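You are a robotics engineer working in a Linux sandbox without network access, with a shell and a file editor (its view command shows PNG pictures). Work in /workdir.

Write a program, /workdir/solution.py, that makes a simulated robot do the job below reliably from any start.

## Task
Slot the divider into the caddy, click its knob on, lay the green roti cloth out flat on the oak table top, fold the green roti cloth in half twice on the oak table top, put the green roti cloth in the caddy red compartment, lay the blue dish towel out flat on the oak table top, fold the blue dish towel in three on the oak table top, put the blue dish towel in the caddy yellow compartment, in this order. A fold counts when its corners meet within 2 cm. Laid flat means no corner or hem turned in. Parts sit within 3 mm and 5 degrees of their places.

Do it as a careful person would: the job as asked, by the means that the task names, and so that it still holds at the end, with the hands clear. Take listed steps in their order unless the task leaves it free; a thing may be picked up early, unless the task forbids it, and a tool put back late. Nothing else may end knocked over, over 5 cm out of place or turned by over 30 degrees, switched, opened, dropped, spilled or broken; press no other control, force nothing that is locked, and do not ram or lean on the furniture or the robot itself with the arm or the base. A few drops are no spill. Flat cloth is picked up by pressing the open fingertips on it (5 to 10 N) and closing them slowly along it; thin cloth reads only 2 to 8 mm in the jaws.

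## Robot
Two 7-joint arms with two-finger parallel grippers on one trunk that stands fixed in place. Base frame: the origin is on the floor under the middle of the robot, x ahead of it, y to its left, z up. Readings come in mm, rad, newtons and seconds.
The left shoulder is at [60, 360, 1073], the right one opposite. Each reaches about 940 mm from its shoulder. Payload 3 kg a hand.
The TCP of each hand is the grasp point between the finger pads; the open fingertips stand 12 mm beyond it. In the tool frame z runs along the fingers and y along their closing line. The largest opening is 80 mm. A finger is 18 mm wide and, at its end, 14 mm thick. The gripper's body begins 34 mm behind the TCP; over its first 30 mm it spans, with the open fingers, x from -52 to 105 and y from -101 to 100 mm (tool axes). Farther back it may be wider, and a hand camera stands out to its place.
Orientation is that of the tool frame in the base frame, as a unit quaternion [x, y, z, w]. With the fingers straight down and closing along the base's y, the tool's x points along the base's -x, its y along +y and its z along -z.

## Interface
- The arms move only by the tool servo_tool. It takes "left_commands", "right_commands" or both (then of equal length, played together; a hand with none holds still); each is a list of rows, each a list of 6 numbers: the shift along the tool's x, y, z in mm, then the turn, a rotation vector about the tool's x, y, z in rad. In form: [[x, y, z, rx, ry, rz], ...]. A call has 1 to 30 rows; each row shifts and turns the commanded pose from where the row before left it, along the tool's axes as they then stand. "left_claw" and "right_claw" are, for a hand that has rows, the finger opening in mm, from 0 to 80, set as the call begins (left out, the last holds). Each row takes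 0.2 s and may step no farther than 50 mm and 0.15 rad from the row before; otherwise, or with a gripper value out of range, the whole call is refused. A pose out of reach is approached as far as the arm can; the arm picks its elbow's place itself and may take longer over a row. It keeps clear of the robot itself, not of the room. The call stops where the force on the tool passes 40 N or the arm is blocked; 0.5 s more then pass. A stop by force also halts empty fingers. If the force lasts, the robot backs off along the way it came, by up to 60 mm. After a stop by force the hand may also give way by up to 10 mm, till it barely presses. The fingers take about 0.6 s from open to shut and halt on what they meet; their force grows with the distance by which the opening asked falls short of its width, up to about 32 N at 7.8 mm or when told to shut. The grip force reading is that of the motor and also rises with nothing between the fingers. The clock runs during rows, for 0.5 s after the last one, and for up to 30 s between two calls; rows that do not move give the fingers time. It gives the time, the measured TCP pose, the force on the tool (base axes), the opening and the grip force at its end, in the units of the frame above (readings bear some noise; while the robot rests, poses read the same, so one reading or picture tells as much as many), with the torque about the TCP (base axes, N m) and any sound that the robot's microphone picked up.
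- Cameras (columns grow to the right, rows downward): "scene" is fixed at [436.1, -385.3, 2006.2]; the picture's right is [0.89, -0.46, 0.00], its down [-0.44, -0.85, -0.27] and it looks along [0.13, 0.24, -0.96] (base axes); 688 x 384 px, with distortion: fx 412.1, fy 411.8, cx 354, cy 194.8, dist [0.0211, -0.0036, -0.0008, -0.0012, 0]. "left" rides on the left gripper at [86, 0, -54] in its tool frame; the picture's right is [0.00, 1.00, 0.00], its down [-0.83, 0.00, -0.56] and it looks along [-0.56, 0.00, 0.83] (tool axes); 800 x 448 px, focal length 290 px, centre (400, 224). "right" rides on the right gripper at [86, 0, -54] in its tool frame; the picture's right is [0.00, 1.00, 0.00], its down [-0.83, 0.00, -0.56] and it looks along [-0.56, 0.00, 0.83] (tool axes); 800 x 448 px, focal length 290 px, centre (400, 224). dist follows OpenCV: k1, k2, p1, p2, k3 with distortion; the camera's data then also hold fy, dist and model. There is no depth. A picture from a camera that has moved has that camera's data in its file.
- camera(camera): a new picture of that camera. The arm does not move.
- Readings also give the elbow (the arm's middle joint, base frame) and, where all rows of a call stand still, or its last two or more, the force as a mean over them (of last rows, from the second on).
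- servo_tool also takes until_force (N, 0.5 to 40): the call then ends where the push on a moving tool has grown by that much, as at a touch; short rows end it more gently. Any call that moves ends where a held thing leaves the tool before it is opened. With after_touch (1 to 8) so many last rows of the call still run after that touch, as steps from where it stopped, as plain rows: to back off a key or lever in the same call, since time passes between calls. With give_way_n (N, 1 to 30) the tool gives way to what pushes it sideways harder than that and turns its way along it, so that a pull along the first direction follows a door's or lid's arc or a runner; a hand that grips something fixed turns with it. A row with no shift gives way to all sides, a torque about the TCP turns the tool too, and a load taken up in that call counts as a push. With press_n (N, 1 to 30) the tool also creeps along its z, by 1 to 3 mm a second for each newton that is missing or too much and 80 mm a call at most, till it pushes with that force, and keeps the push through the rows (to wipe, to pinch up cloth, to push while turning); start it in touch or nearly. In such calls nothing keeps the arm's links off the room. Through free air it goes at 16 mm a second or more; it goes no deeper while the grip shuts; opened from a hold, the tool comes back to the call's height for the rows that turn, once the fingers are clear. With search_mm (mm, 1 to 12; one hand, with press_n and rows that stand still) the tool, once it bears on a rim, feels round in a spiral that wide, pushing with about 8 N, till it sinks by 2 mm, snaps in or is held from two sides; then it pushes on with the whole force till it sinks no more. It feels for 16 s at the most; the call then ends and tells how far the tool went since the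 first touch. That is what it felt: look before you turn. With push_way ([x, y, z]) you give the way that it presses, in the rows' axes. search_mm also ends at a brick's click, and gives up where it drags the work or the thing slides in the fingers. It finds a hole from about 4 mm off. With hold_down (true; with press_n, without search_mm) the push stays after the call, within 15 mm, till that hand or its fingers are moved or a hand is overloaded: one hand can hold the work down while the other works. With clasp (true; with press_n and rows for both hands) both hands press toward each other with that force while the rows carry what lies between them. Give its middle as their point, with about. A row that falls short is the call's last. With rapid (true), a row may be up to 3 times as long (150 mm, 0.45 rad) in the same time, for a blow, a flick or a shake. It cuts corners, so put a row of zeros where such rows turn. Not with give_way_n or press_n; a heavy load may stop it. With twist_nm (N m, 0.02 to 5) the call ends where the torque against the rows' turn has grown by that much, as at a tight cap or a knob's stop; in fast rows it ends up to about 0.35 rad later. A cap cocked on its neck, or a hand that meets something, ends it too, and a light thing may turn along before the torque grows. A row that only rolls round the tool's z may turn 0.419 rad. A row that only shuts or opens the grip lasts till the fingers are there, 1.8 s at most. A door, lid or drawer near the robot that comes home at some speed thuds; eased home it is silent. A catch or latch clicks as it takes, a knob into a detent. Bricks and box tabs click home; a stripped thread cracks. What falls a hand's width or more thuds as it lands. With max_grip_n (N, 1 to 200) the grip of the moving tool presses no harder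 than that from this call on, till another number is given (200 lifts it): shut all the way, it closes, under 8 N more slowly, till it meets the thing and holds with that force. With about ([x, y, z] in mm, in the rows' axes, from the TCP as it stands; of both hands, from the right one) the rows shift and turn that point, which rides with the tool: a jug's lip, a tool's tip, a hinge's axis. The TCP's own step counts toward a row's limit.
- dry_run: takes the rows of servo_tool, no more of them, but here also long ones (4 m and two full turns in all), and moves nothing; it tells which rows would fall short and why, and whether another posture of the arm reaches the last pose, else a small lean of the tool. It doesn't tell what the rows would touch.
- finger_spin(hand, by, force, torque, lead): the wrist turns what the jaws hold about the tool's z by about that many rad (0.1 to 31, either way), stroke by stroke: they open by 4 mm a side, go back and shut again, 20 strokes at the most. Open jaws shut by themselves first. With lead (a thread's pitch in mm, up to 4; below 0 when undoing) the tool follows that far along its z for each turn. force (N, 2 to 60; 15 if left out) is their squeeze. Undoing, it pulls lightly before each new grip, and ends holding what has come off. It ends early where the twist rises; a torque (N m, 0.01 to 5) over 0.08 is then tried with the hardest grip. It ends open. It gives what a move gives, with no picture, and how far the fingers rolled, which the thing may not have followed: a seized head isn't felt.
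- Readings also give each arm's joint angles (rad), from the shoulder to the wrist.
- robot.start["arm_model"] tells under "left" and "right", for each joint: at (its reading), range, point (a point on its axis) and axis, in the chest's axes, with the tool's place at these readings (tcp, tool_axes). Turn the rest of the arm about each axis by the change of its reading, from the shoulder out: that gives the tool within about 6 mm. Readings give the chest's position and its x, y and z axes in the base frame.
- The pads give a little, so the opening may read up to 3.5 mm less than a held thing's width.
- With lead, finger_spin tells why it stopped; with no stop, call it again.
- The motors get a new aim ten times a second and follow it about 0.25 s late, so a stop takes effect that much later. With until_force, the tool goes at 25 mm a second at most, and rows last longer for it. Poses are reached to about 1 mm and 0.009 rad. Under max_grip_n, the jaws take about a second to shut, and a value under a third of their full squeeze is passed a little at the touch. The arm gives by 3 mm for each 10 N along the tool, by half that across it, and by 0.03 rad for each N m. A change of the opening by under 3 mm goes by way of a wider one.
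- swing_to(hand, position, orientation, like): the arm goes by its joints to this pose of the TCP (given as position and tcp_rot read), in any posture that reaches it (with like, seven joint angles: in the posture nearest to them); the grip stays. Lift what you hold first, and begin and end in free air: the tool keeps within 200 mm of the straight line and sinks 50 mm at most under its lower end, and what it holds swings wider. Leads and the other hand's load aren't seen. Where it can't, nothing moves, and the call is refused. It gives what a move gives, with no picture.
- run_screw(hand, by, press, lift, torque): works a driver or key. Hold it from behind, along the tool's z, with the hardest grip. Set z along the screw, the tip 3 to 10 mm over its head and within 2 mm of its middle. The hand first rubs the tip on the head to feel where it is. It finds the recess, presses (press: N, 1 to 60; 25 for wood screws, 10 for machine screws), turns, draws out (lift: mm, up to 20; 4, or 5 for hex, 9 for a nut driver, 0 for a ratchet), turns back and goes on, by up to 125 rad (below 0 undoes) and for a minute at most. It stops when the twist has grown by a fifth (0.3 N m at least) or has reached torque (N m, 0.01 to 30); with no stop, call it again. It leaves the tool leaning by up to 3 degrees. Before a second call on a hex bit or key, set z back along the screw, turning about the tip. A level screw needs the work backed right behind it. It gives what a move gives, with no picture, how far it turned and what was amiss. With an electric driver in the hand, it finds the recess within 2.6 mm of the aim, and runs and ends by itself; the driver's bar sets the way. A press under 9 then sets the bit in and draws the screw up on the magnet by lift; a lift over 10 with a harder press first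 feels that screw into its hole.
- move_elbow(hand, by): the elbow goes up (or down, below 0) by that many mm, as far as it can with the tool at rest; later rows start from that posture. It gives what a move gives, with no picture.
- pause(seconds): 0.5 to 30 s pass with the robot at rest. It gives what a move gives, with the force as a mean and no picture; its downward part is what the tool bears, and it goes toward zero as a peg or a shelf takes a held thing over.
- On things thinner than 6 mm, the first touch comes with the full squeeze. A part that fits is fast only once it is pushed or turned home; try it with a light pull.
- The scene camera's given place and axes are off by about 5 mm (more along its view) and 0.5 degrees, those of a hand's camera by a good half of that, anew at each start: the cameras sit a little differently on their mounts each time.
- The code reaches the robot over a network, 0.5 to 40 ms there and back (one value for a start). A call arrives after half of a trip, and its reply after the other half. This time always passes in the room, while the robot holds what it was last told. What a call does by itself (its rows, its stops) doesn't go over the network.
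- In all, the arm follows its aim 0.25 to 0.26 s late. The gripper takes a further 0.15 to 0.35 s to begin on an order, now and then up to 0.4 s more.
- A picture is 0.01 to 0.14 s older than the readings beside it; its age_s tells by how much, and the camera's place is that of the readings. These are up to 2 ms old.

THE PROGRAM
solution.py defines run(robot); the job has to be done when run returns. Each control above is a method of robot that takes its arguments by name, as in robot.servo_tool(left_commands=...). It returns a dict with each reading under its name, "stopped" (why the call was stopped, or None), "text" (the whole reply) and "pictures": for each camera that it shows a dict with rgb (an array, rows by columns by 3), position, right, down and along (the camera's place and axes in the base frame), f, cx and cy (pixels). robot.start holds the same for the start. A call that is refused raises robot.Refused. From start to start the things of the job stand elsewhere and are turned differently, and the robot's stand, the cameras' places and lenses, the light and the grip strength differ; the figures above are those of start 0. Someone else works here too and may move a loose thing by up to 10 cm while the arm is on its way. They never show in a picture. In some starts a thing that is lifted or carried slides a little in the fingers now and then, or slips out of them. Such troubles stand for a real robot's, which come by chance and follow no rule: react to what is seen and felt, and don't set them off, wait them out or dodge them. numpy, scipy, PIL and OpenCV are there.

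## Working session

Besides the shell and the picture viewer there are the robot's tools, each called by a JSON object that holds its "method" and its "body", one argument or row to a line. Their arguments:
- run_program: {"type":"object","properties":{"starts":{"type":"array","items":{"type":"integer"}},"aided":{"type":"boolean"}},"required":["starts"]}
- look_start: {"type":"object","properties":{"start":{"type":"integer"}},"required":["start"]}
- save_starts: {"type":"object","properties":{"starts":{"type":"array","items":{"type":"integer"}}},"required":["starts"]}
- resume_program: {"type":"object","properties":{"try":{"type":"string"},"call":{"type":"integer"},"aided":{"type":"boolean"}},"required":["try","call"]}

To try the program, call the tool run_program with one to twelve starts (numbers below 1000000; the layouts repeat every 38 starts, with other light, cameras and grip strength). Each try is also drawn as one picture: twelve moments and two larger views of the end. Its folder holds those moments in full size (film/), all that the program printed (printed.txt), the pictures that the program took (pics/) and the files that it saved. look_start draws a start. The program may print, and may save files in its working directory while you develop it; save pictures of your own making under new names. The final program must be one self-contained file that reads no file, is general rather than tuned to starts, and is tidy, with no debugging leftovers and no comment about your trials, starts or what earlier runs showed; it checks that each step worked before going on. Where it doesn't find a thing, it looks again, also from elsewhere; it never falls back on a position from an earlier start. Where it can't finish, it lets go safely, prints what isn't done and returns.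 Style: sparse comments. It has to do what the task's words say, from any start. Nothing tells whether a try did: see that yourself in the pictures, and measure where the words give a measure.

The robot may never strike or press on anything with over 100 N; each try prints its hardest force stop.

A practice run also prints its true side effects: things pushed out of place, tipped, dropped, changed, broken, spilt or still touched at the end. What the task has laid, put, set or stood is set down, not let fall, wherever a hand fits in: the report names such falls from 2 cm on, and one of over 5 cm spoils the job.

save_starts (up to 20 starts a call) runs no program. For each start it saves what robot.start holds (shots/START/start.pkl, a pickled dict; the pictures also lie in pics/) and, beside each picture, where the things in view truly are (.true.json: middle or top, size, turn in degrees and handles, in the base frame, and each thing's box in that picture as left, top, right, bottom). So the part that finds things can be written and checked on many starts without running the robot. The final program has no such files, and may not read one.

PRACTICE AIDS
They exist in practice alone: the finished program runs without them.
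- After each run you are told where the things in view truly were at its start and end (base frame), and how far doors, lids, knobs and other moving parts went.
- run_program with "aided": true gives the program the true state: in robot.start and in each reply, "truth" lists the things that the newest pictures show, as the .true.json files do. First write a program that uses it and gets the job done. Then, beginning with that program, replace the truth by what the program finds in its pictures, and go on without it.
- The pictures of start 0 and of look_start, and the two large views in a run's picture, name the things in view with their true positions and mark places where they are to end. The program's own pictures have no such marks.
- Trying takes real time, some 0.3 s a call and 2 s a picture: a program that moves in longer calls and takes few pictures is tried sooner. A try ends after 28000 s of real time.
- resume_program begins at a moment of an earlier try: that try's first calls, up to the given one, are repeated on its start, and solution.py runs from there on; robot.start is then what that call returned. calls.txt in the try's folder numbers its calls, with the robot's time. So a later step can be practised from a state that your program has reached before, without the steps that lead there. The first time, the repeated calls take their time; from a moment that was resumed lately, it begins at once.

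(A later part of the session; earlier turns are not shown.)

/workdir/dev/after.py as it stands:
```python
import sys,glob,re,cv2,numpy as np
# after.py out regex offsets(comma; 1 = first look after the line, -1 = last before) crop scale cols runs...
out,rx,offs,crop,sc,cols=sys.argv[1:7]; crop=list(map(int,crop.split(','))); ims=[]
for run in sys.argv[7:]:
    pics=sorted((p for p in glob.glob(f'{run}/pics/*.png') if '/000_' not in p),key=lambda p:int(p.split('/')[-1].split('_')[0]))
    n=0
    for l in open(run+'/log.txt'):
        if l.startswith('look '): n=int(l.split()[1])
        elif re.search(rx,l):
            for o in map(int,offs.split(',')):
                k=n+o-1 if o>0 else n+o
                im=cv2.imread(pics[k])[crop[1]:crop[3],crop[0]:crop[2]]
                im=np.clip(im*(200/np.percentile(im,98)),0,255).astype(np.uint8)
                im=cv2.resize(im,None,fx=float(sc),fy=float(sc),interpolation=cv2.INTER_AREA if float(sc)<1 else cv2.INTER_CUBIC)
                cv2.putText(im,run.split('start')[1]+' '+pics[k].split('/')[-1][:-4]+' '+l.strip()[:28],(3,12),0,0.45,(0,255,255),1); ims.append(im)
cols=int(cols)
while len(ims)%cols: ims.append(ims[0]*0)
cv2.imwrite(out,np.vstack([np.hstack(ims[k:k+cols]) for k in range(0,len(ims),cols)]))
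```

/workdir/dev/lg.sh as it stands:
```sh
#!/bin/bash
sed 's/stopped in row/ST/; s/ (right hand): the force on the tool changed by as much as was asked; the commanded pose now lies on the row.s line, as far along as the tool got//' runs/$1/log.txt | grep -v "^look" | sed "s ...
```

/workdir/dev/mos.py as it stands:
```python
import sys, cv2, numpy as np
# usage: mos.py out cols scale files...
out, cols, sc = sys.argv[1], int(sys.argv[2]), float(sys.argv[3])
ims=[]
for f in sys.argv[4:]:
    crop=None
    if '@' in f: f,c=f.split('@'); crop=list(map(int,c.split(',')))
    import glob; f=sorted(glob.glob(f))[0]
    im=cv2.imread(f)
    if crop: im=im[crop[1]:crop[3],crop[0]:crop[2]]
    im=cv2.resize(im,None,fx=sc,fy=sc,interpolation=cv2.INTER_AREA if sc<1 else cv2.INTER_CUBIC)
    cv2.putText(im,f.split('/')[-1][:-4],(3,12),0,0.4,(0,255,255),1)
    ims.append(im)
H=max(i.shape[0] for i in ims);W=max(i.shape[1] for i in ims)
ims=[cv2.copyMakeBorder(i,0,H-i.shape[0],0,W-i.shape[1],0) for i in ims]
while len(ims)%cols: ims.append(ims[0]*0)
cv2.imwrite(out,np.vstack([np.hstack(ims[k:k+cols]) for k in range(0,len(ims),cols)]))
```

{"method": "run_program", "body": {
  "starts": [29,18,9,19,24,25,31,58],
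  "aided": true
}}

```text
start 29: the program ran to its end; ended at 53 s after 38 calls; force stops 0; side effects: none; picture: runs/019_start29/film.png
truly, at the start (base frame, mm): caddy divider middle [901.0, -133.0, 767.0], turned 22.0 degrees; divider knob middle [792.0, -43.0, 742.0], turned -105.0 degrees; green roti cloth middle [577.0, 400.0, 749.0]; oak table top top [780.0, 0.0, 730.0], turned -90.0 degrees; caddy red compartment top [630.0, -417.0, 736.0], turned -90.0 degrees; blue dish towel middle [860.0, 339.0, 747.0]; caddy yellow compartment top [630.0, -230.0, 736.0], turned -90.0 degrees; linen caddy middle [630.0, -328.0, 755.0], turned -90.0 degrees
truly, at the end (base frame, mm): caddy divider middle [715.0, -236.0, 767.0], turned -90.0 degrees; divider knob middle [792.0, -43.0, 742.0], turned -105.0 degrees; green roti cloth middle [577.0, 400.0, 749.0]; oak table top top [780.0, 0.0, 730.0], turned -90.0 degrees; caddy red compartment top [630.0, -417.0, 736.0], turned -90.0 degrees; blue dish towel middle [860.0, 339.0, 747.0]; caddy yellow compartment top [630.0, -230.0, 736.0], turned -90.0 degrees; linen caddy middle [630.0, -328.0, 755.0], turned -90.0 degrees
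AGAIN TROUBLE it is not standing anywhere in sight
real 99

start 18: the program ran to its end; ended at 72 s after 51 calls; force stops 0; side effects: none; picture: runs/019_start18/film.png
truly, at the start (base frame, mm): caddy divider middle [768.0, -88.0, 767.0], turned 10.0 degrees; divider knob middle [765.0, 128.0, 742.0], turned -86.0 degrees; green roti cloth middle [492.0, 385.0, 748.0]; oak table top top [680.0, 50.0, 730.0], turned -90.0 degrees; caddy red compartment top [530.0, -367.0, 736.0], turned -90.0 degrees; blue dish towel middle [803.0, 318.0, 748.0]; caddy yellow compartment top [530.0, -180.0, 736.0], turned -90.0 degrees; linen caddy middle [530.0, -278.0, 755.0], turned -90.0 degrees; divider holder middle [768.0, -88.0, 741.0], turned -80.0 degrees; chilli cup middle [540.0, 725.0, 753.0], turned -90.0 degrees; turmeric cup middle [625.0, 725.0, 753.0], turned -90.0 degrees
truly, at the end (base frame, mm): caddy divider middle [529.0, -273.0, 767.0], turned -90.0 degrees; divider knob middle [529.0, -273.0, 799.0], turned -121.0 degrees; green roti cloth middle [492.0, 385.0, 748.0]; oak table top top [680.0, 50.0, 730.0], turned -90.0 degrees; caddy red compartment top [530.0, -370.0, 736.0], turned -90.0 degrees; blue dish towel middle [803.0, 318.0, 748.0]; caddy yellow compartment top [530.0, -183.0, 736.0], turned -90.0 degrees; linen caddy middle [530.0, -280.0, 755.0], turned -90.0 degrees; divider holder middle [768.0, -88.0, 741.0], turned -80.0 degrees
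divider 44.6 knob 71.9 real 203

start 9: the program ran to its end; ended at 72 s after 51 calls; force stops 0; side effects: none; picture: runs/019_start9/film.png
truly, at the start (base frame, mm): caddy divider middle [839.0, -167.0, 767.0], turned -11.0 degrees; divider knob middle [749.0, -45.0, 742.0], turned -82.0 degrees; green roti cloth middle [525.0, 403.0, 749.0]; oak table top top [730.0, 50.0, 730.0], turned -90.0 degrees; caddy red compartment top [580.0, -367.0, 736.0], turned -90.0 degrees; blue dish towel middle [785.0, 248.0, 749.0]; caddy yellow compartment top [580.0, -180.0, 736.0], turned -90.0 degrees; linen caddy middle [580.0, -278.0, 755.0], turned -90.0 degrees
truly, at the end (base frame, mm): caddy divider middle [581.0, -270.0, 767.0], turned -90.0 degrees; divider knob middle [581.0, -270.0, 799.0], turned -107.0 degrees; green roti cloth middle [525.0, 403.0, 749.0]; oak table top top [730.0, 50.0, 730.0], turned -90.0 degrees; caddy red compartment top [580.0, -367.0, 736.0], turned -90.0 degrees; blue dish towel middle [785.0, 248.0, 749.0]; caddy yellow compartment top [580.0, -180.0, 736.0], turned -90.0 degrees; linen caddy middle [580.0, -278.0, 755.0], turned -90.0 degrees; divider holder middle [841.0, -167.0, 741.0], turned -101.0 degrees
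divider 48.5 knob 72.0 real 197

start 19: the program ran to its end; ended at 69 s after 51 calls; force stops 0; side effects: none; picture: runs/019_start19/film.png
truly, at the start (base frame, mm): caddy divider middle [883.0, -230.0, 767.0], turned 27.0 degrees; divider knob middle [671.0, -124.0, 742.0], turned 180.0 degrees; green roti cloth middle [496.0, 269.0, 746.0]; oak table top top [680.0, -50.0, 730.0], turned -90.0 degrees; caddy red compartment top [530.0, -467.0, 736.0], turned -90.0 degrees; blue dish towel middle [740.0, 157.0, 748.0]; caddy yellow compartment top [530.0, -280.0, 736.0], turned -90.0 degrees; linen caddy middle [530.0, -378.0, 755.0], turned -90.0 degrees; divider holder middle [883.0, -230.0, 741.0], turned -63.0 degrees
truly, at the end (base frame, mm): caddy divider middle [529.0, -372.0, 767.0], turned -90.0 degrees; divider knob middle [529.0, -372.0, 799.0], turned 158.0 degrees; green roti cloth middle [496.0, 269.0, 746.0]; oak table top top [680.0, -50.0, 730.0], turned -90.0 degrees; caddy red compartment top [530.0, -469.0, 736.0], turned -90.0 degrees; blue dish towel middle [740.0, 157.0, 748.0]; caddy yellow compartment top [530.0, -282.0, 736.0], turned -90.0 degrees; linen caddy middle [530.0, -379.0, 755.0], turned -90.0 degrees; divider holder middle [886.0, -226.0, 741.0], turned -63.0 degrees
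divider 45.2 knob 69.1 real 185

start 24: the program ran to its end; ended at 65 s after 51 calls; force stops 0; side effects: none; picture: runs/019_start24/film.png
truly, at the start (base frame, mm): caddy divider middle [840.0, -175.0, 767.0], turned -7.0 degrees; divider knob middle [590.0, -85.0, 742.0], turned 174.0 degrees; green roti cloth middle [465.0, 404.0, 747.0]; oak table top top [630.0, 0.0, 730.0], turned -90.0 degrees; caddy red compartment top [480.0, -417.0, 736.0], turned -90.0 degrees; blue dish towel middle [712.0, 326.0, 751.0]; caddy yellow compartment top [480.0, -230.0, 736.0], turned -90.0 degrees; linen caddy middle [480.0, -328.0, 755.0], turned -90.0 degrees; divider holder middle [840.0, -175.0, 741.0], turned -97.0 degrees
truly, at the end (base frame, mm): caddy divider middle [482.0, -316.0, 767.0], turned -90.0 degrees; divider knob middle [482.0, -316.0, 799.0], turned 146.0 degrees; green roti cloth middle [465.0, 404.0, 747.0]; oak table top top [630.0, 0.0, 730.0], turned -90.0 degrees; caddy red compartment top [481.0, -414.0, 736.0], turned -90.0 degrees; blue dish towel middle [712.0, 326.0, 751.0]; caddy yellow compartment top [482.0, -227.0, 736.0], turned -90.0 degrees; linen caddy middle [481.0, -324.0, 755.0], turned -90.0 degrees; divider holder middle [839.0, -175.0, 741.0], turned -97.0 degrees
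divider 45.2 knob 65.3 real 180

start 25: the program ran to its end; ended at 73 s after 51 calls; force stops 0; side effects: none; picture: runs/019_start25/film.png
truly, at the start (base frame, mm): caddy divider middle [853.0, -192.0, 767.0], turned -21.0 degrees; divider knob middle [770.0, -19.0, 742.0], turned 90.0 degrees; green roti cloth middle [565.0, 362.0, 749.0]; oak table top top [730.0, 50.0, 730.0], turned -90.0 degrees; caddy red compartment top [580.0, -367.0, 736.0], turned -90.0 degrees; blue dish towel middle [844.0, 285.0, 748.0]; caddy yellow compartment top [580.0, -180.0, 736.0], turned -90.0 degrees; linen caddy middle [580.0, -278.0, 755.0], turned -90.0 degrees; divider holder middle [853.0, -192.0, 741.0], turned -111.0 degrees
truly, at the end (base frame, mm): caddy divider middle [579.0, -269.0, 767.0], turned -90.0 degrees; divider knob middle [579.0, -269.0, 799.0], turned 64.0 degrees; green roti cloth middle [565.0, 362.0, 749.0]; oak table top top [730.0, 50.0, 730.0], turned -90.0 degrees; caddy red compartment top [580.0, -367.0, 736.0], turned -90.0 degrees; blue dish towel middle [844.0, 285.0, 748.0]; caddy yellow compartment top [580.0, -180.0, 736.0], turned -90.0 degrees; linen caddy middle [580.0, -277.0, 755.0], turned -90.0 degrees; divider holder middle [853.0, -192.0, 741.0], turned -111.0 degrees
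divider 46.2 knob 72.8 real 202

start 31: the program ran to its end; ended at 66 s after 51 calls; force stops 0; side effects: none; picture: runs/019_start31/film.png
truly, at the start (base frame, mm): caddy divider middle [873.0, -154.0, 767.0], turned 29.0 degrees; divider knob middle [717.0, 80.0, 742.0], turned -37.0 degrees; green roti cloth middle [532.0, 361.0, 746.0]; oak table top top [680.0, 0.0, 730.0], turned -90.0 degrees; caddy red compartment top [530.0, -417.0, 736.0], turned -90.0 degrees; blue dish towel middle [790.0, 287.0, 750.0]; caddy yellow compartment top [530.0, -230.0, 736.0], turned -90.0 degrees; linen caddy middle [530.0, -328.0, 755.0], turned -90.0 degrees; divider holder middle [873.0, -154.0, 741.0], turned -61.0 degrees
truly, at the end (base frame, mm): caddy divider middle [531.0, -320.0, 767.0], turned -90.0 degrees; divider knob middle [531.0, -320.0, 799.0], turned -60.0 degrees; green roti cloth middle [532.0, 361.0, 746.0]; oak table top top [680.0, 0.0, 730.0], turned -90.0 degrees; caddy red compartment top [530.0, -417.0, 736.0], turned -90.0 degrees; blue dish towel middle [790.0, 287.0, 750.0]; caddy yellow compartment top [530.0, -230.0, 736.0], turned -90.0 degrees; linen caddy middle [530.0, -328.0, 755.0], turned -90.0 degrees; divider holder middle [878.0, -150.0, 741.0], turned -60.0 degrees
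divider 43.2 knob 66.3 real 176

start 58: the program ran to its end; ended at 73 s after 56 calls; force stops 0; side effects: none; picture: runs/019_start58/film.png
truly, at the start (base frame, mm): caddy divider middle [853.0, -250.0, 767.0], turned 21.0 degrees; divider knob middle [755.0, -48.0, 742.0], turned -9.0 degrees; green roti cloth middle [513.0, 357.0, 747.0]; oak table top top [680.0, -50.0, 730.0], turned -90.0 degrees; caddy red compartment top [530.0, -467.0, 736.0], turned -90.0 degrees; blue dish towel middle [762.0, 247.0, 747.0]; caddy yellow compartment top [530.0, -280.0, 736.0], turned -90.0 degrees; linen caddy middle [530.0, -378.0, 755.0], turned -90.0 degrees; divider holder middle [853.0, -250.0, 741.0], turned -69.0 degrees
truly, at the end (base frame, mm): caddy divider middle [530.0, -372.0, 767.0], turned -90.0 degrees; divider knob middle [530.0, -372.0, 799.0], turned -33.0 degrees; green roti cloth middle [513.0, 357.0, 747.0]; oak table top top [680.0, -50.0, 730.0], turned -90.0 degrees; caddy red compartment top [529.0, -469.0, 736.0], turned -90.0 degrees; blue dish towel middle [762.0, 247.0, 747.0]; caddy yellow compartment top [529.0, -282.0, 736.0], turned -90.0 degrees; linen caddy middle [529.0, -380.0, 755.0], turned -90.0 degrees; divider holder middle [856.0, -249.0, 741.0], turned -69.0 degrees
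divider 46.2 RETRY knob 73.1 real 196
```

```bash
cd /workdir && dev/lg.sh 019_start29 260 | head -60
```

```text
find caddy 100.0 [635.2, -331.1, 727.6]
caddy [630.8, -328.1, 729.9] 1.3 99.4 [1.2, 2.8, -6.5, -0.1, 0.1, 0.1] [0.5, -2.6, -3.9, 0.1, 0.3, -0.0]
sighted
sighted (98, [791.3, -45.7, 742.4])
sighted
sighted
sighted
sighted
sighted
sighted
sighted (93, [902.1, -133.0, 760.4])
close [9027.7, -1353.1, 7604.2] 82.2
   true near caddy divider [901.0, -133.0, 767.0] 22.0 0 [736.0, 798.0]
   true near divider knob [792.0, -43.0, 742.0] -105.0 0 [730.0, 755.0]
   true near divider holder [901.0, -133.0, 741.0] -68.0 0 [730.0, 752.0]
   true near linen caddy [630.0, -328.0, 755.0] -90.0 0 [730.0, 780.0]
   mine near [902.8, -135.3, 760.4] 112.7
close [9022.0, -1353.6, 7604.2] 59.8
   true near caddy divider [901.0, -133.0, 767.0] 22.0 0 [736.0, 798.0]
   true near divider knob [792.0, -43.0, 742.0] -105.0 0 [730.0, 755.0]
   true near divider holder [901.0, -133.0, 741.0] -68.0 0 [730.0, 752.0]
   true near linen caddy [630.0, -328.0, 755.0] -90.0 0 [730.0, 780.0]
   mine near [902.2, -135.4, 760.4] 112.4
gripped t 29.8 [] ('r', [875.0, -65.1, 785.2], [0.6, 2.0, 6.6], 7.5)
lifted t 31.0 [] ('r', [859.4, -68.9, 803.0], [0.1, -0.6, -0.8], 7.5)
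ended t 36.2 ['ST 10 (right hand): the held thing left the tool; the commanded pose is now the measured one'] ('r', [749.3, -231.9, 881.9], [1.5, -1.2, 1.2], 0.2)
refit [6308.3, -3284.3, 7299.2] 1.2 91.6
sits [0.0, 0.0, 40.1] -0.2 33.5
   true seated caddy divider [715.0, -236.0, 767.0] -90.0 90 [736.0, 798.0]
   true seated divider knob [792.0, -43.0, 742.0] -105.0 0 [730.0, 755.0]
   true seated linen caddy [630.0, -328.0, 755.0] -90.0 0 [730.0, 780.0]
   true seated divider holder [911.0, -129.0, 741.0] -68.0 0 [730.0, 752.0]
   mine seated [630.8, -320.1, 764.4] 0.1
sighted
sighted
sighted
sighted
sighted
```

View /workdir/runs/019_start29/film.png

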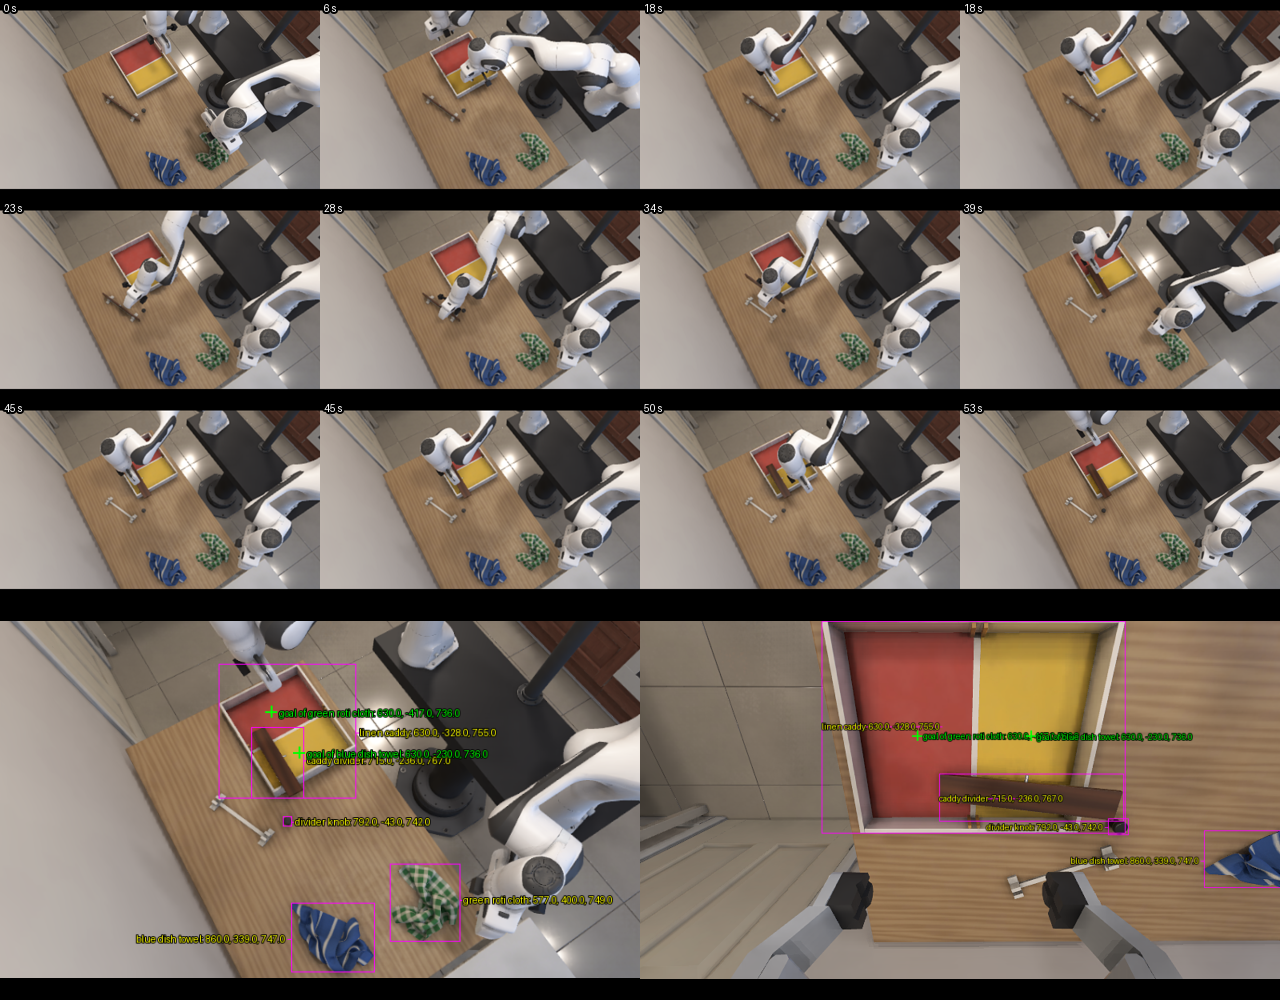

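```bash
cd /workdir; ls runs | grep 018; for s in runs/018_*; do echo $s; cat $s/printed.txt | head -3 | cut -c1-600; done; python dev/mos.py view/a.png 3 0.8 $(ls runs/018_*/c*near.png | head -9)
```

```text
018_start11
018_start18
018_start26
018_start28
018_start29
018_start3
018_start4
018_start9
runs/018_start11
rigid 71 onel onel | 28 MISS hem | 29 hem | 35 skew | 36 hem | 75 286 268 261 277 d5 hem | 82 282 292 282 291 d12 hem | 84 287 294 289 291 d5 [2.3, 2.4] half 294 146 298 138 d5 [3.2, 3.1] quarter 142 150 171 144 d17 [2.6] stowed 134 148 150 149 d19 TROUBLE stopped in row 6 (right hand): the force on the tool passed its limit at 40 N (the readings are from after the stop); the commanded pose is now the measured one
428
| 37 onel | 43 skew | 86 247 403 238 327 d26 hem | 98 255 381 258 385 d6 [3.0, 2.8] thirds 265 134 258 130 d6 solo [3.6] stowed 226 175 270 110 d14 580 real 1907
runs/018_start18
RETRY RETRY RETRY RETRY RETRY RETRY AGAIN TROUBLE it is not standing anywhere in sight
onel onel onel onel | 42 skew | 49 hem | 83 281 293 290 290 d10 hem | 82 287 280 281 296 d7 hem | 76 256 281 271 294 d5 hem | 76 283 274 290 254 d6 hem | 81 279 277 289 291 d7 hem | 78 273 279 278 287 d10 hem | 81 284 280 283 293 d9 hem | 79 279 285 278 286 d13 onel | 36 skew | 52 hem TROUBLE it would not lie flat
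626
runs/018_start26
rigid 67 onel onel | 35 hem | 63 hem | 83 290 285 283 290 d9 hem | 81 279 286 278 291 d7 hem | 82 277 289 281 294 d8 hem | 83 284 289 287 288 d7 [2.1, 2.0] half 286 143 295 145 d6 [2.3, 2.8] quarter 146 149 157 150 d13 [2.7] stowed 140 125 151 147 d11 TROUBLE stopped in row 6 (right hand): the force on the tool passed its limit at 40 N (the readings are from after the stop); the commanded pose is now the measured one
397
| 36 onel MISS | 36 onel MISS | 37 onel | 43 hem | 68 hem | 97 253 385 249 385 d7 [2.9, 3.1] thirds 263 134 255 129 d5 duo [3.8, 3.3] stowed 248 166 264 166 d2 579 real 1945
runs/018_start28
rigid 74 onel onel | 28 hem | 36 hem | 34 skew | 34 onel | 32 skew | 33 hem | 73 298 288 245 247 d12 hem | 82 283 293 276 291 d6 hem | 81 279 291 278 292 d7 hem | 85 289 292 289 292 d7 [3.2, 4.9] half 293 159 311 138 d14 [3.3, 2.8] quarter 152 143 159 174 d18 [3.4] stowed 150 147 149 156 d9 TROUBLE stopped in row 6 (right hand): the force on the tool passed its limit at 40 N (the readings are from after the stop); the commanded pose is now the measured one
537
| 38 onel | 51 skew | 62 hem | 87 350 255 344 246 d13 hem | 91 347 253 360 259 d6 hem | 98 386 254 379 257 d4 [2.5, 2.9] thirds 135 259 129 261 d8 duo [3.5, 4.0] stowed 255 105 273 106 d8 753 real 2500
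runs/018_start29
TROUBLE the caddy is lost from sight
onel onel | 39 skew | 35 hem | 31 onel | 42 skew | 54 hem | 82 286 291 283 287 d4 [1.9, 1.9] half 282 148 294 138 d5 [3.0, 2.2] quarter 143 149 173 152 d22 [3.3] stowed 153 144 152 159 d16 344
| 39 onel | 35 skew | 58 skew | 74 hem | 97 257 379 251 381 d8 [3.2, 2.6] thirds 262 127 265 134 d6 solo [3.9] stowed 255 126 254 130 d5 533 real 1829
runs/018_start3
RETRY RETRY rigid 81 onel onel onel | 35 skew | 46 skew | 29 skew | 24 onel | 30 skew | 76 258 288 265 291 d6 hem | 83 283 286 281 297 d6 [2.2, 2.1] half 299 136 296 144 d7 [2.6, 2.6] quarter 150 149 150 158 d14 [4.3] stowed 150 159 151 147 d16 TROUBLE stopped in row 6 (right hand): the force on the tool passed its limit at 40 N (the readings are from after the stop); the commanded pose is now the measured one
470
| 46 onel | 47 skew | 63 hem | 99 385 256 386 257 d7 [2.8, 3.0] thirds 131 263 132 265 d6 solo [5.8] stowed 236 117 268 172 d16 631 real 2188
runs/018_start4
RETRY RETRY rigid 76 onel onel | 36 skew | 46 hem | 83 283 293 284 291 d4 [2.4, 1.9] TROUBLE a pose was out of reach
257
| 42 onel | 33 skew | 57 skew | 86 237 301 273 391 d11 hem | 97 383 249 382 259 d15 hem | 98 377 254 387 258 d18 hem | 98 378 257 384 258 d11 hem | 98 383 254 384 259 d14 hem | 98 380 256 385 259 d16 hem | 97 387 254 376 257 d13 hem | 96 251 385 253 377 d19 hem | 99 260 384 251 386 d9 onel TROUBLE it would not lie flat
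runs/018_start9
rigid 67 onel onel | 28 MISS skew | 26 onel | 24 skew | 52 hem | 79 272 283 278 287 d4 hem | 81 290 292 278 274 d3 hem | 85 292 295 290 286 d4 [2.1, 2.3] half 288 145 294 146 d5 [3.4, 2.8] quarter 146 146 157 149 d5 [4.9] 405
| 41 onel | 44 skew | 61 hem | 96 374 252 385 254 d12 hem | 99 379 255 387 258 d5 [2.1, 2.6] thirds 129 261 131 261 d6 solo [9.2] MISS [11.2] MISS [6.6] stowed 246 122 243 130 d3 621 real 2066
```

```bash
cd /workdir && cat dev/x11.py | head -150; cat dev/x10.py
```

```text
def measure(L, colour, tag, height=330):
    s = L.survey(colour, height=height)
    q, dents = s.quad()
    sides = np.linalg.norm(q - np.roll(q, -1, 0), axis=1)
    print(tag, *np.int32(sides), 'd%d' % dents.max(), end=' ')
    draw(s, tag)
    return q, sides, dents.max()


def lay(end, ahead, angle, hang, tilt=0.0, low=12):
    start = end - ahead * (hang + 35)
    return [(start, angle, hang + 30, 0), (start, angle, hang + 8, 0), (start + ahead * hang, angle, low + 12, tilt / 2), (end, angle, low, tilt)]


TESTS = {'E1a': (1, 44, 12, 0), 'E1b': (1, 60, 20, 0), 'E3': (3, 50, 14, 0), 'E2': (0, 50, 14, 0), 'C': (0.5, 50, 24, 0), 'K': (2.5, 50, 24, 0), 'E1t': (1, 50, 14, 0.8), 'O': (1, 48, 73, 0), 'E3t': (3, 50, 14, 0.8)}


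def solo(L, q, name):
    a = L.arms
    side, opening, inset, ctilt = TESTS[name]
    p = q[int(side + 0.5) % 4] if side % 1 else (q[side] + q[(side + 1) % 4]) / 2
    inward = unit(q.mean(0) - p)
    length = 2 * norm(q.mean(0) - p)
    g = p + inset * inward
    yaw = min((heading(perp(inward)), heading(-perp(inward))), key=lambda y: abs(a.roll('right', at(g, 0), tool(y))))
    a.move(L.rise(), {'left': (vec(500, 520, 980), tool(-0.9))})
    if not any(L.pinch({'right': (g, tool(yaw))}, o, 3.0) for o in (opening, opening + 10)):
        return
    print(a.width('right'), end=' ')
    dump(a, 'right', name + 'pinch')
    pose = lambda xy, z, tilt=0.0: {'right': a.stretched('right', L.over(xy, z), tool(yaw, tilt, heading(-inward)))}
    by = np.clip(vec(570, L.border + 80) - q.mean(0), -50, 50)
    if name == 'O':
        a.move(pose(g, 110), pose(g + by, 110), step=22)
        dump(a, 'right', name + 'hang')
        a.move(pose(g + by, 10), step=16)
        a.hold(['right'], 4, press_n=4)
        a.hold(['right'], 5, press_n=4, claw=opening)
    else:
        hang = length - inset - opening / 2
        end = g + by + 10 * inward
        start = end + inward * (hang + 15)
        a.move(pose(g + inward * hang * 0.3, hang * 0.6, ctilt), pose(g + inward * hang * 0.6, hang + 70, ctilt), pose(start, hang + 70, ctilt), step=24)
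        a.hold(['right'], 3)
        dump(a, 'right', name + 'hang')
        a.move(pose(start, hang + 8, ctilt), pose(end + 15 * inward, 34, min(ctilt, 0.4)), pose(end, 24, 0.4), step=20)
        dump(a, 'right', name + 'laid')
        a.hold(['right'], 3, claw=60)
    L.last['green'] = q.mean(0) + by


def green_cycle(L, s, names):
    q = s.quad()[0]
    goal = vec(590, L.border + 50)
    if not L.drape(crease(q, 0, 0.5, 18), lambda c, ang: [(c, ang, 150, 0)] + lay(goal, vec(0, -1), 0.05, 120), 50, 0.6):
        return
    L.last['green'] = goal + vec(0, 50)
    q, sides, dent = measure(L, 'green', 'half', 370)
    ahead = unit(q[1] + q[2] - q[0] - q[3])
    if not L.drape(crease(q, 0, 0.5, 17), lambda c, ang: [(c, ang, 147, 0)] + lay(c + 45 * ahead, ahead, ang, 117), 56, 2.9):
        return
    L.last['green'] = q.mean(0)
    q, sides, dent = measure(L, 'green', 'quarter', 280)
    for name in names:
        if dent > 16 or sides.max() > 175 or sides.min() < 125:
            break
        solo(L, q, name)
        q, sides, dent = measure(L, 'green', name, 280)


def blue_cycle(L, s, modes):
    a = L.arms
    q = s.quad()[0]
    side = 0 if norm(q[1] - q[0]) > norm(q[2] - q[1]) else 1
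    hem = (q[side] + q[side - 1]) / 2
    def arc(c, ang):
        ahead, r = unit(hem - c), norm(hem - c) / 2 - 12.5
        return [(c + ahead * r * (1 - math.cos(t)), ang, (r + 6) * math.sin(t) ** 0.9 + 14 * t / math.pi, 0) for t in np.linspace(0, math.pi, 11)[1:-1]] + [(hem - 50 * ahead, ang, 14, 0)]
    def arc(c, ang):
        ahead, r = unit(hem - c), norm(hem - c) / 2 - 25
        return [(c + ahead * r * (1 - math.cos(t)), ang, (r + 12) * math.sin(t) ** 0.9, 0) for t in np.linspace(0, math.pi, 11)[1:-1]] + [(c + ahead * 2 * r, ang, 14, 0)]
    if not L.drape(crease(q, side, 2 / 3, 18), arc, 50, 0.6):
        return
    body = unit(q.mean(0) - hem)
    L.last['blue'] = hem + 85 * body
    q, sides, dent = measure(L, 'blue', 'thirds', 360)
    for opening, inset, tilt, edge in modes:
        if dent > 25:
            break
        i = 0 if sides[0] < sides[1] else 1
        out = body * edge
        w = (sides[i] + sides[i + 2]) / 2
        share = 1 - inset / w if (q[i + 1] - q[i]) @ out > 0 else inset / w
        by = np.clip(vec(590, L.border + 110) - q.mean(0), -90, 90)
        hang = w - inset - opening / 2
        sign = lambda ang: -1 if perp(way(ang)) @ out < 0 else 1
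        if L.drape(crease(q, i, share, 20), lambda c, ang: [(c - out * 30, ang, 55, 0), (c - out * 50, ang, hang + 70, 0), (c + by - out * (hang + 35), ang, hang + 70, 0)] + lay(c + by, out, ang, hang, tilt * sign(ang), 24), opening, 2.9):
            L.last['blue'] = q.mean(0) + by
        q, sides, dent = measure(L, 'blue', 'move%d_%d_%d' % (opening, tilt * 10, edge), 360)


def run(robot):
    t0 = time.time()
    a = Arms(robot)
    T = {t['name']: t for t in robot.start['truth']}
    tc = np.array(T['oak table top']['top'][:2])
    L = Linen(a, tc, 730.0)
    L.last = {'green': tc + vec(-190, 370), 'blue': tc + vec(80, 280)}
    sid = start_id(robot)
    colour = 'blue' if sid in (15, 20, 22, 36) else 'green'
    try:
        if colour == 'green':
            L.trawl_across(L.survey('green'))
            L.trawl(L.survey('blue'), vec(430, tc[1] + 460), vec(830, tc[1] + 460))
        else:
            s = L.survey('green')
            L.pinch({'left': (s.middle, tool(0))}, 70)
            a.move(a.shifted(['left'], UP * 250), {'left': (vec(800, tc[1] + 490, 1000), tool(0))}, {'left': (vec(830, tc[1] + 500, 800), tool(0))})
            a.hold(['left'], 2, claw=80)
    except Trouble as e:
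        print('TROUBLE', e)
        L.recover()
    greens = {0: ('E1a E3 O', 'K E1b E2'), 2: ('E1b E1t C', 'E3t O E1a'), 3: ('E3 E1a K', 'E1t E2 C'), 4: ('E1t O E2', 'C E3 E1b'), 5: ('O E1b E3t', 'E1a C K'), 8: ('E2 E3t E1a', 'E1b K O'), 30: ('C E2 E1t', 'O E1t E3'), 6: ('K C E1b', 'E3 E1a E3t')}
    blues = {15: ((50, 14, 0.4, 1), (50, 14, 0, 1), (50, 14, 0.4, -1)), 20: ((60, 20, 0.4, 1), (50, 14, 0.4, -1), (60, 20, 0, 1)), 22: ((50, 14, 0, 1), (60, 20, 0.4, -1), (44, 12, 0.4, 1)), 36: ((44, 12, 0.4, 1), (60, 20, 0.4, 1), (50, 14, 0, -1))}
    for cycle in range(2):
        if a.read['clock'] > 330:
            break
        s = L.flatten(colour, 7, colour == 'blue' and cycle == 0)
        print()
        if s.area > 0.9 * np.prod(SIZE[colour]):
            try:
                green_cycle(L, s, greens[sid][cycle].split()) if colour == 'green' else blue_cycle(L, s, blues[sid][::1 - 2 * cycle])
            except Trouble as e:
                print('TROUBLE', e)
                L.recover()
        print()
    print('real', round(time.time() - t0))

import re
def check(a, *stops):
    paths = a.route(stops, 120.0)
    every = -(-len(paths['left']) // 30)
    args = {h + '_commands': a.rows(h, path[::-every][::-1]) for h, path in paths.items()}
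    try:
        text = a.robot.dry_run(**args)['text']
    except a.robot.Refused as e:
        return 'R'
    if 'fall short' not in text:
        return '.'
    return 'X' if 'other arm' in text else 's' if 'stretched' in text else 'j'


def pose(c, ang, d, z, splay, rl=0.0, rr=0.0):
    out = {}
    for h, roll in zip(HANDS, (rl, rr)):
        yaw = ang + (math.pi if h == 'left' else 0)
        out[h] = (at(c + SIDE[h] * d / 2 * way(ang), z), turn(vec(-1, 0, 0), SIDE[h] * roll) @ tool(yaw, splay))
    return out


def run(robot):
    a = Arms(robot)
    sid = start_id(robot)
    a.move({h: (at(p, 1000), R) for h, (p, R) in a.aim.items()}, PARK)
    a.move(pose(vec(560, 50), math.pi / 2, 320, 920, 0))
    if sid < 3:
        c = vec(580, 130 * sid)
        for d in (125, 175, 220, 255):
            print(c, d, *[''.join(check(a, pose(c, math.radians(al), 330, 900, s), pose(c, math.radians(al), d, 900, s), pose(c, math.radians(al), d, 745, s)) for al in (-10, 15, 40, 65, 115, 140, 165, 190)) for s in (0, 0.14, 0.28)])
    else:
        for tx, ty in {3: ((580, -100), (780, -100)), 4: ((580, 50), (780, 50)), 5: ((680, -50), (630, 0))}[sid]:
            for dy, z in ((-45, 860), (45, 765)):
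                c = vec(tx - 150, ty - 230 + dy)
                print(tx, ty, dy, *[''.join(check(a, pose(vec(560, 0), 2.2, 216, 900, s, rl / 2, rr / 2), pose(c, math.pi, 216, 900, s, rl, rr), pose(c, math.pi, 216, z, s, rl, rr))
                      for rl, rr in ((0, 0), (0.3, 0), (0.5, 0), (0, 0.3), (0.3, 0.3), (0.3, -0.3))) for s in (0, 0.15, 0.3)])
```

View /workdir/view/a.png

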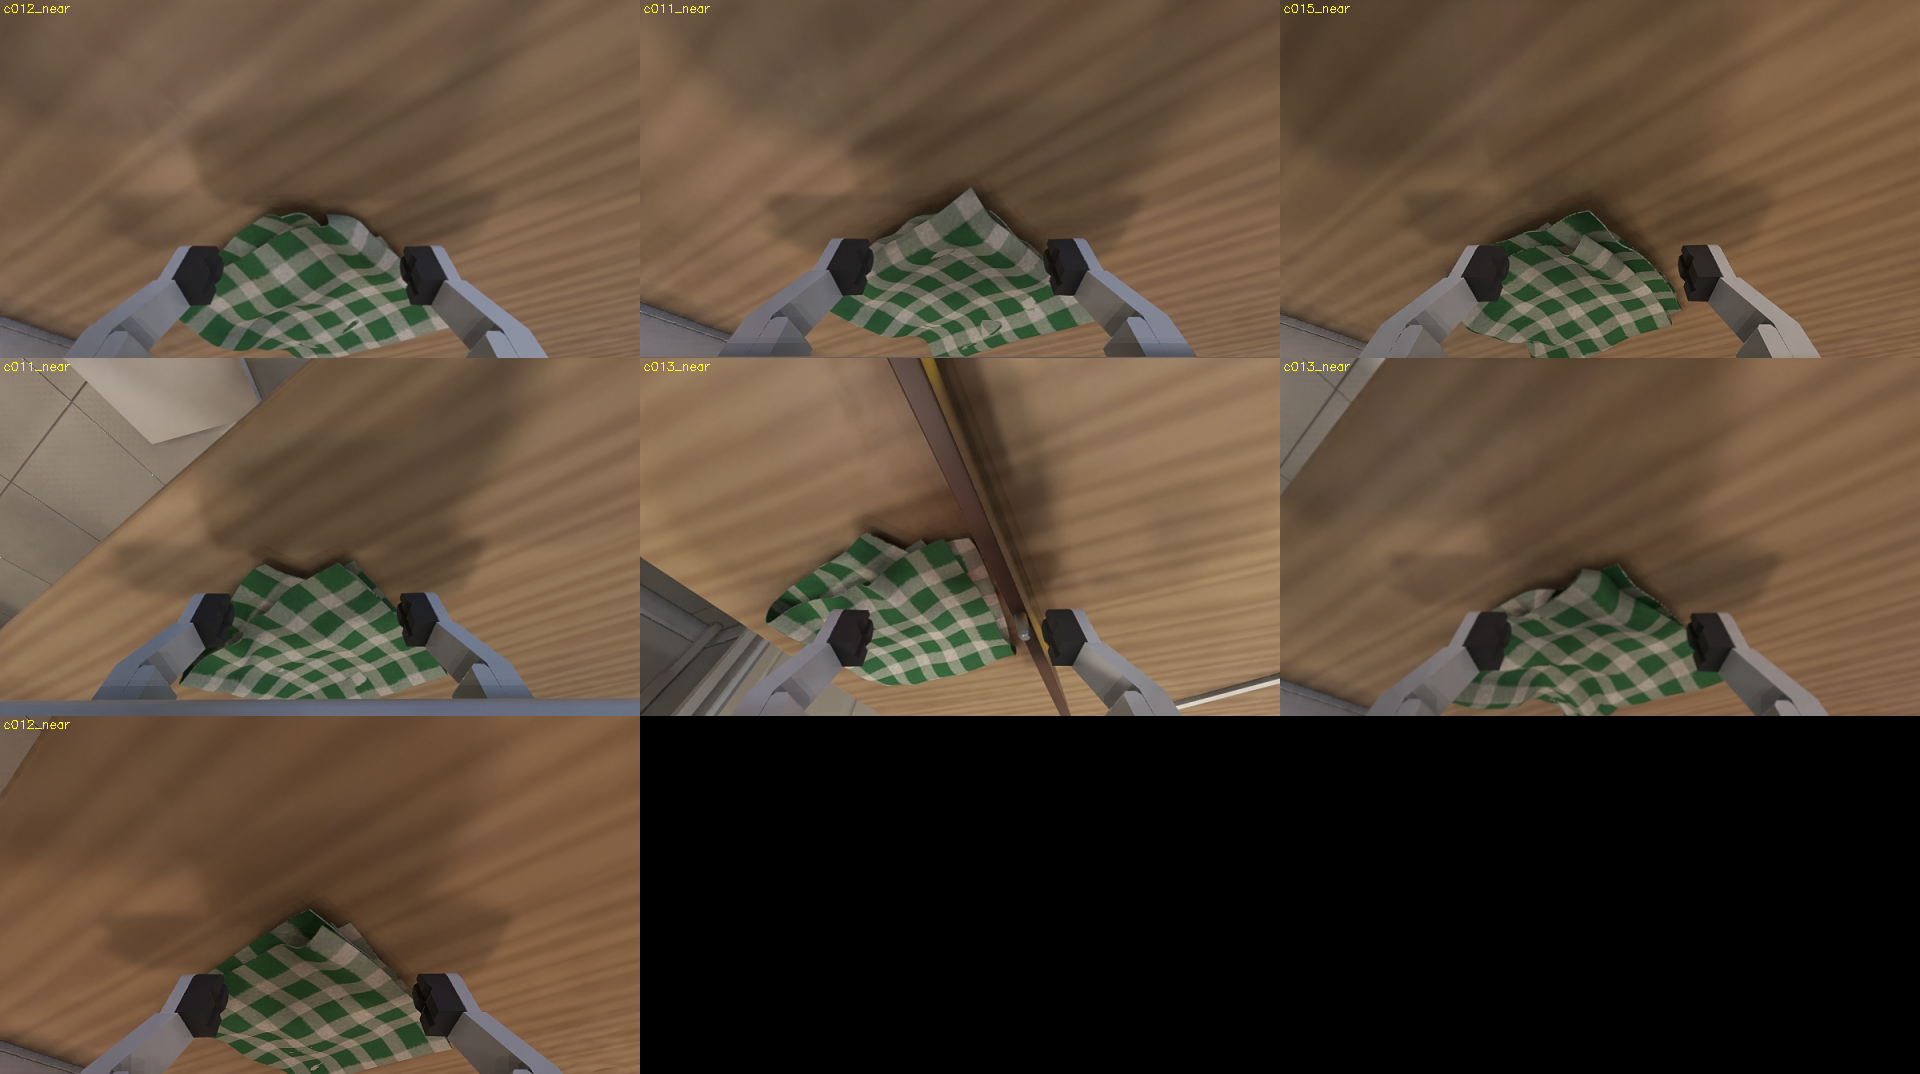

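```bash
cd /workdir && python dev/after.py view/b.png '^widths (76|72|68)' -4,-3,-2,-1 180,130,620,448 1.0 4 runs/018_start11 runs/018_start29 runs/018_start9 runs/018_start26
```

```text
(no output)
```

View /workdir/view/b.png

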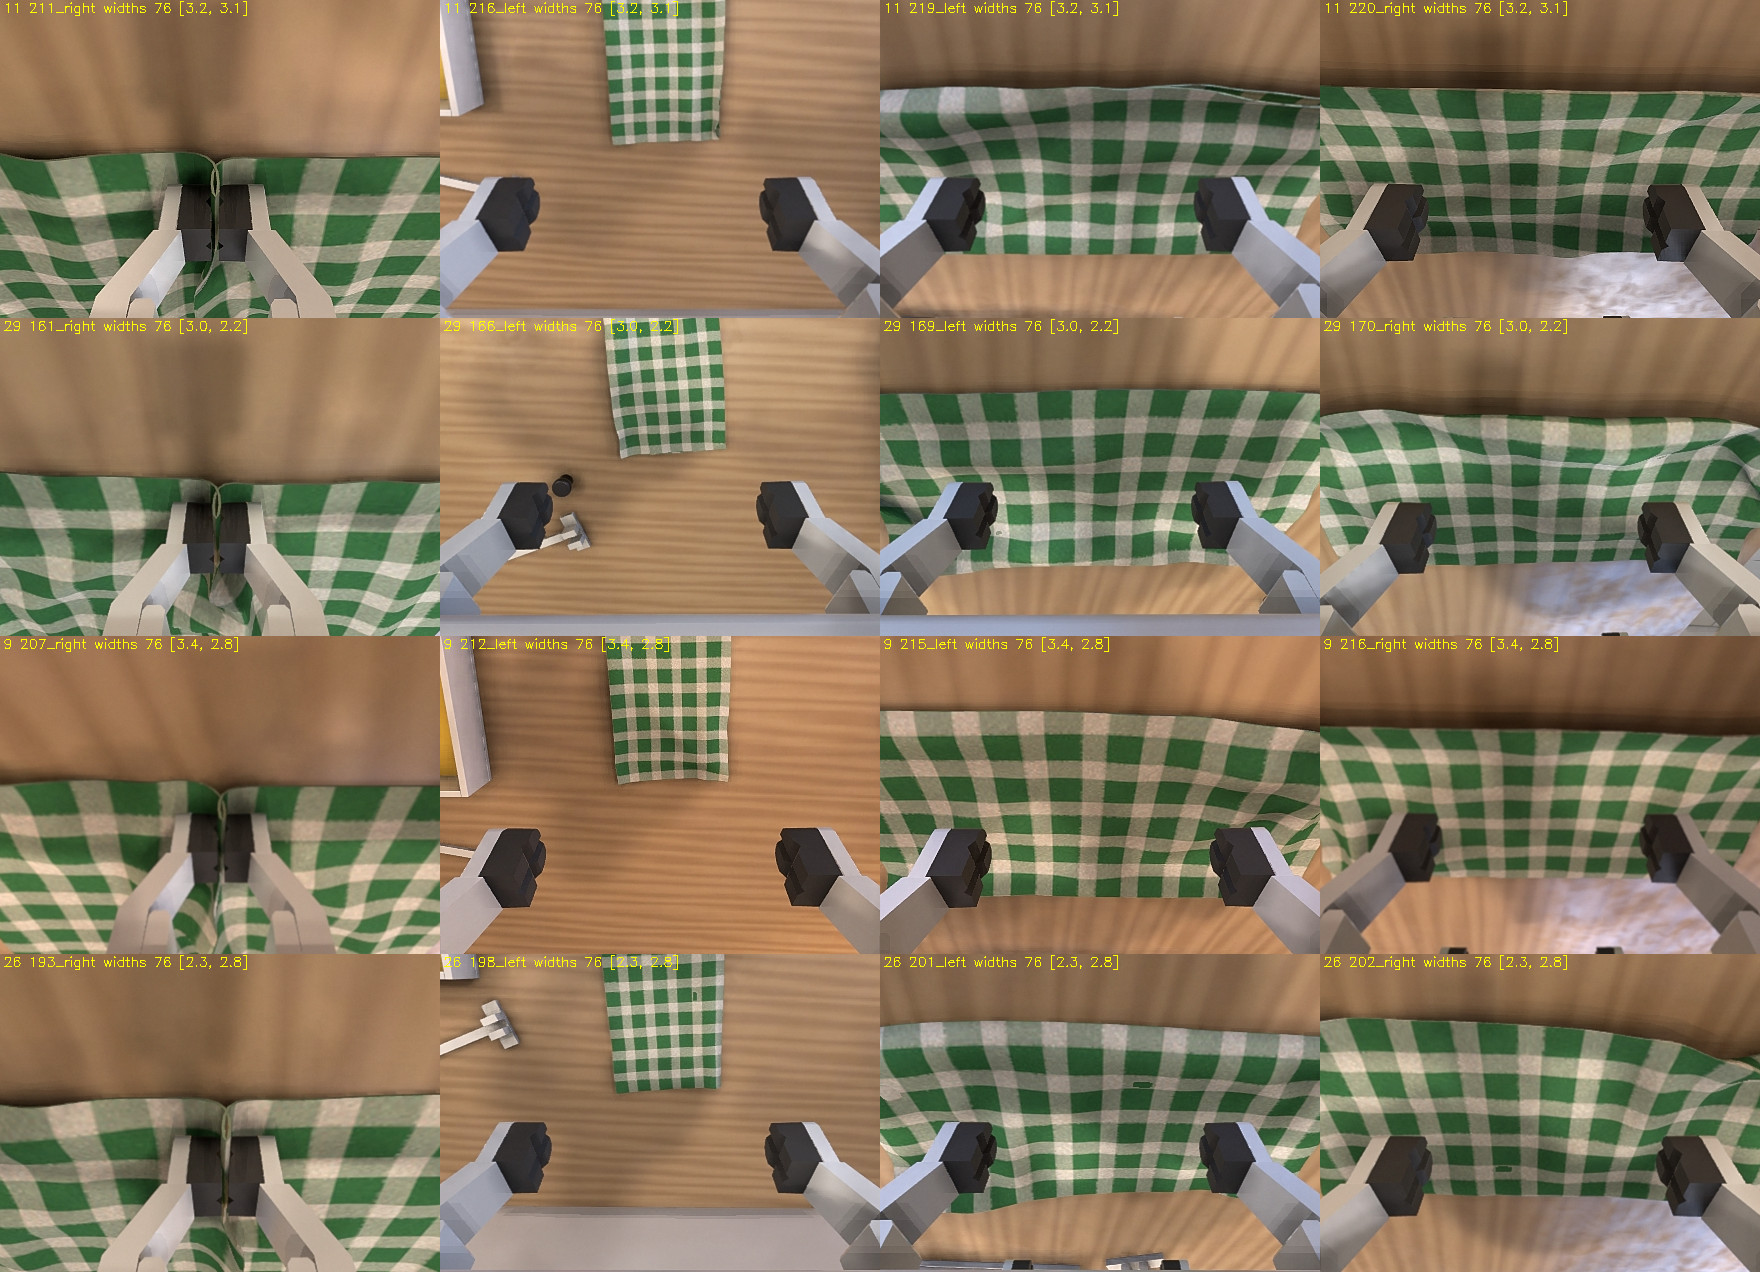

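```bash
cd /workdir && python dev/after.py view/b.png '^widths (76|72|68)' 1,2 230,100,570,400 1.35 4 runs/018_start11 runs/018_start29 runs/018_start9 runs/018_start26 runs/018_start3 runs/018_start28
```

```text
(no output)
```

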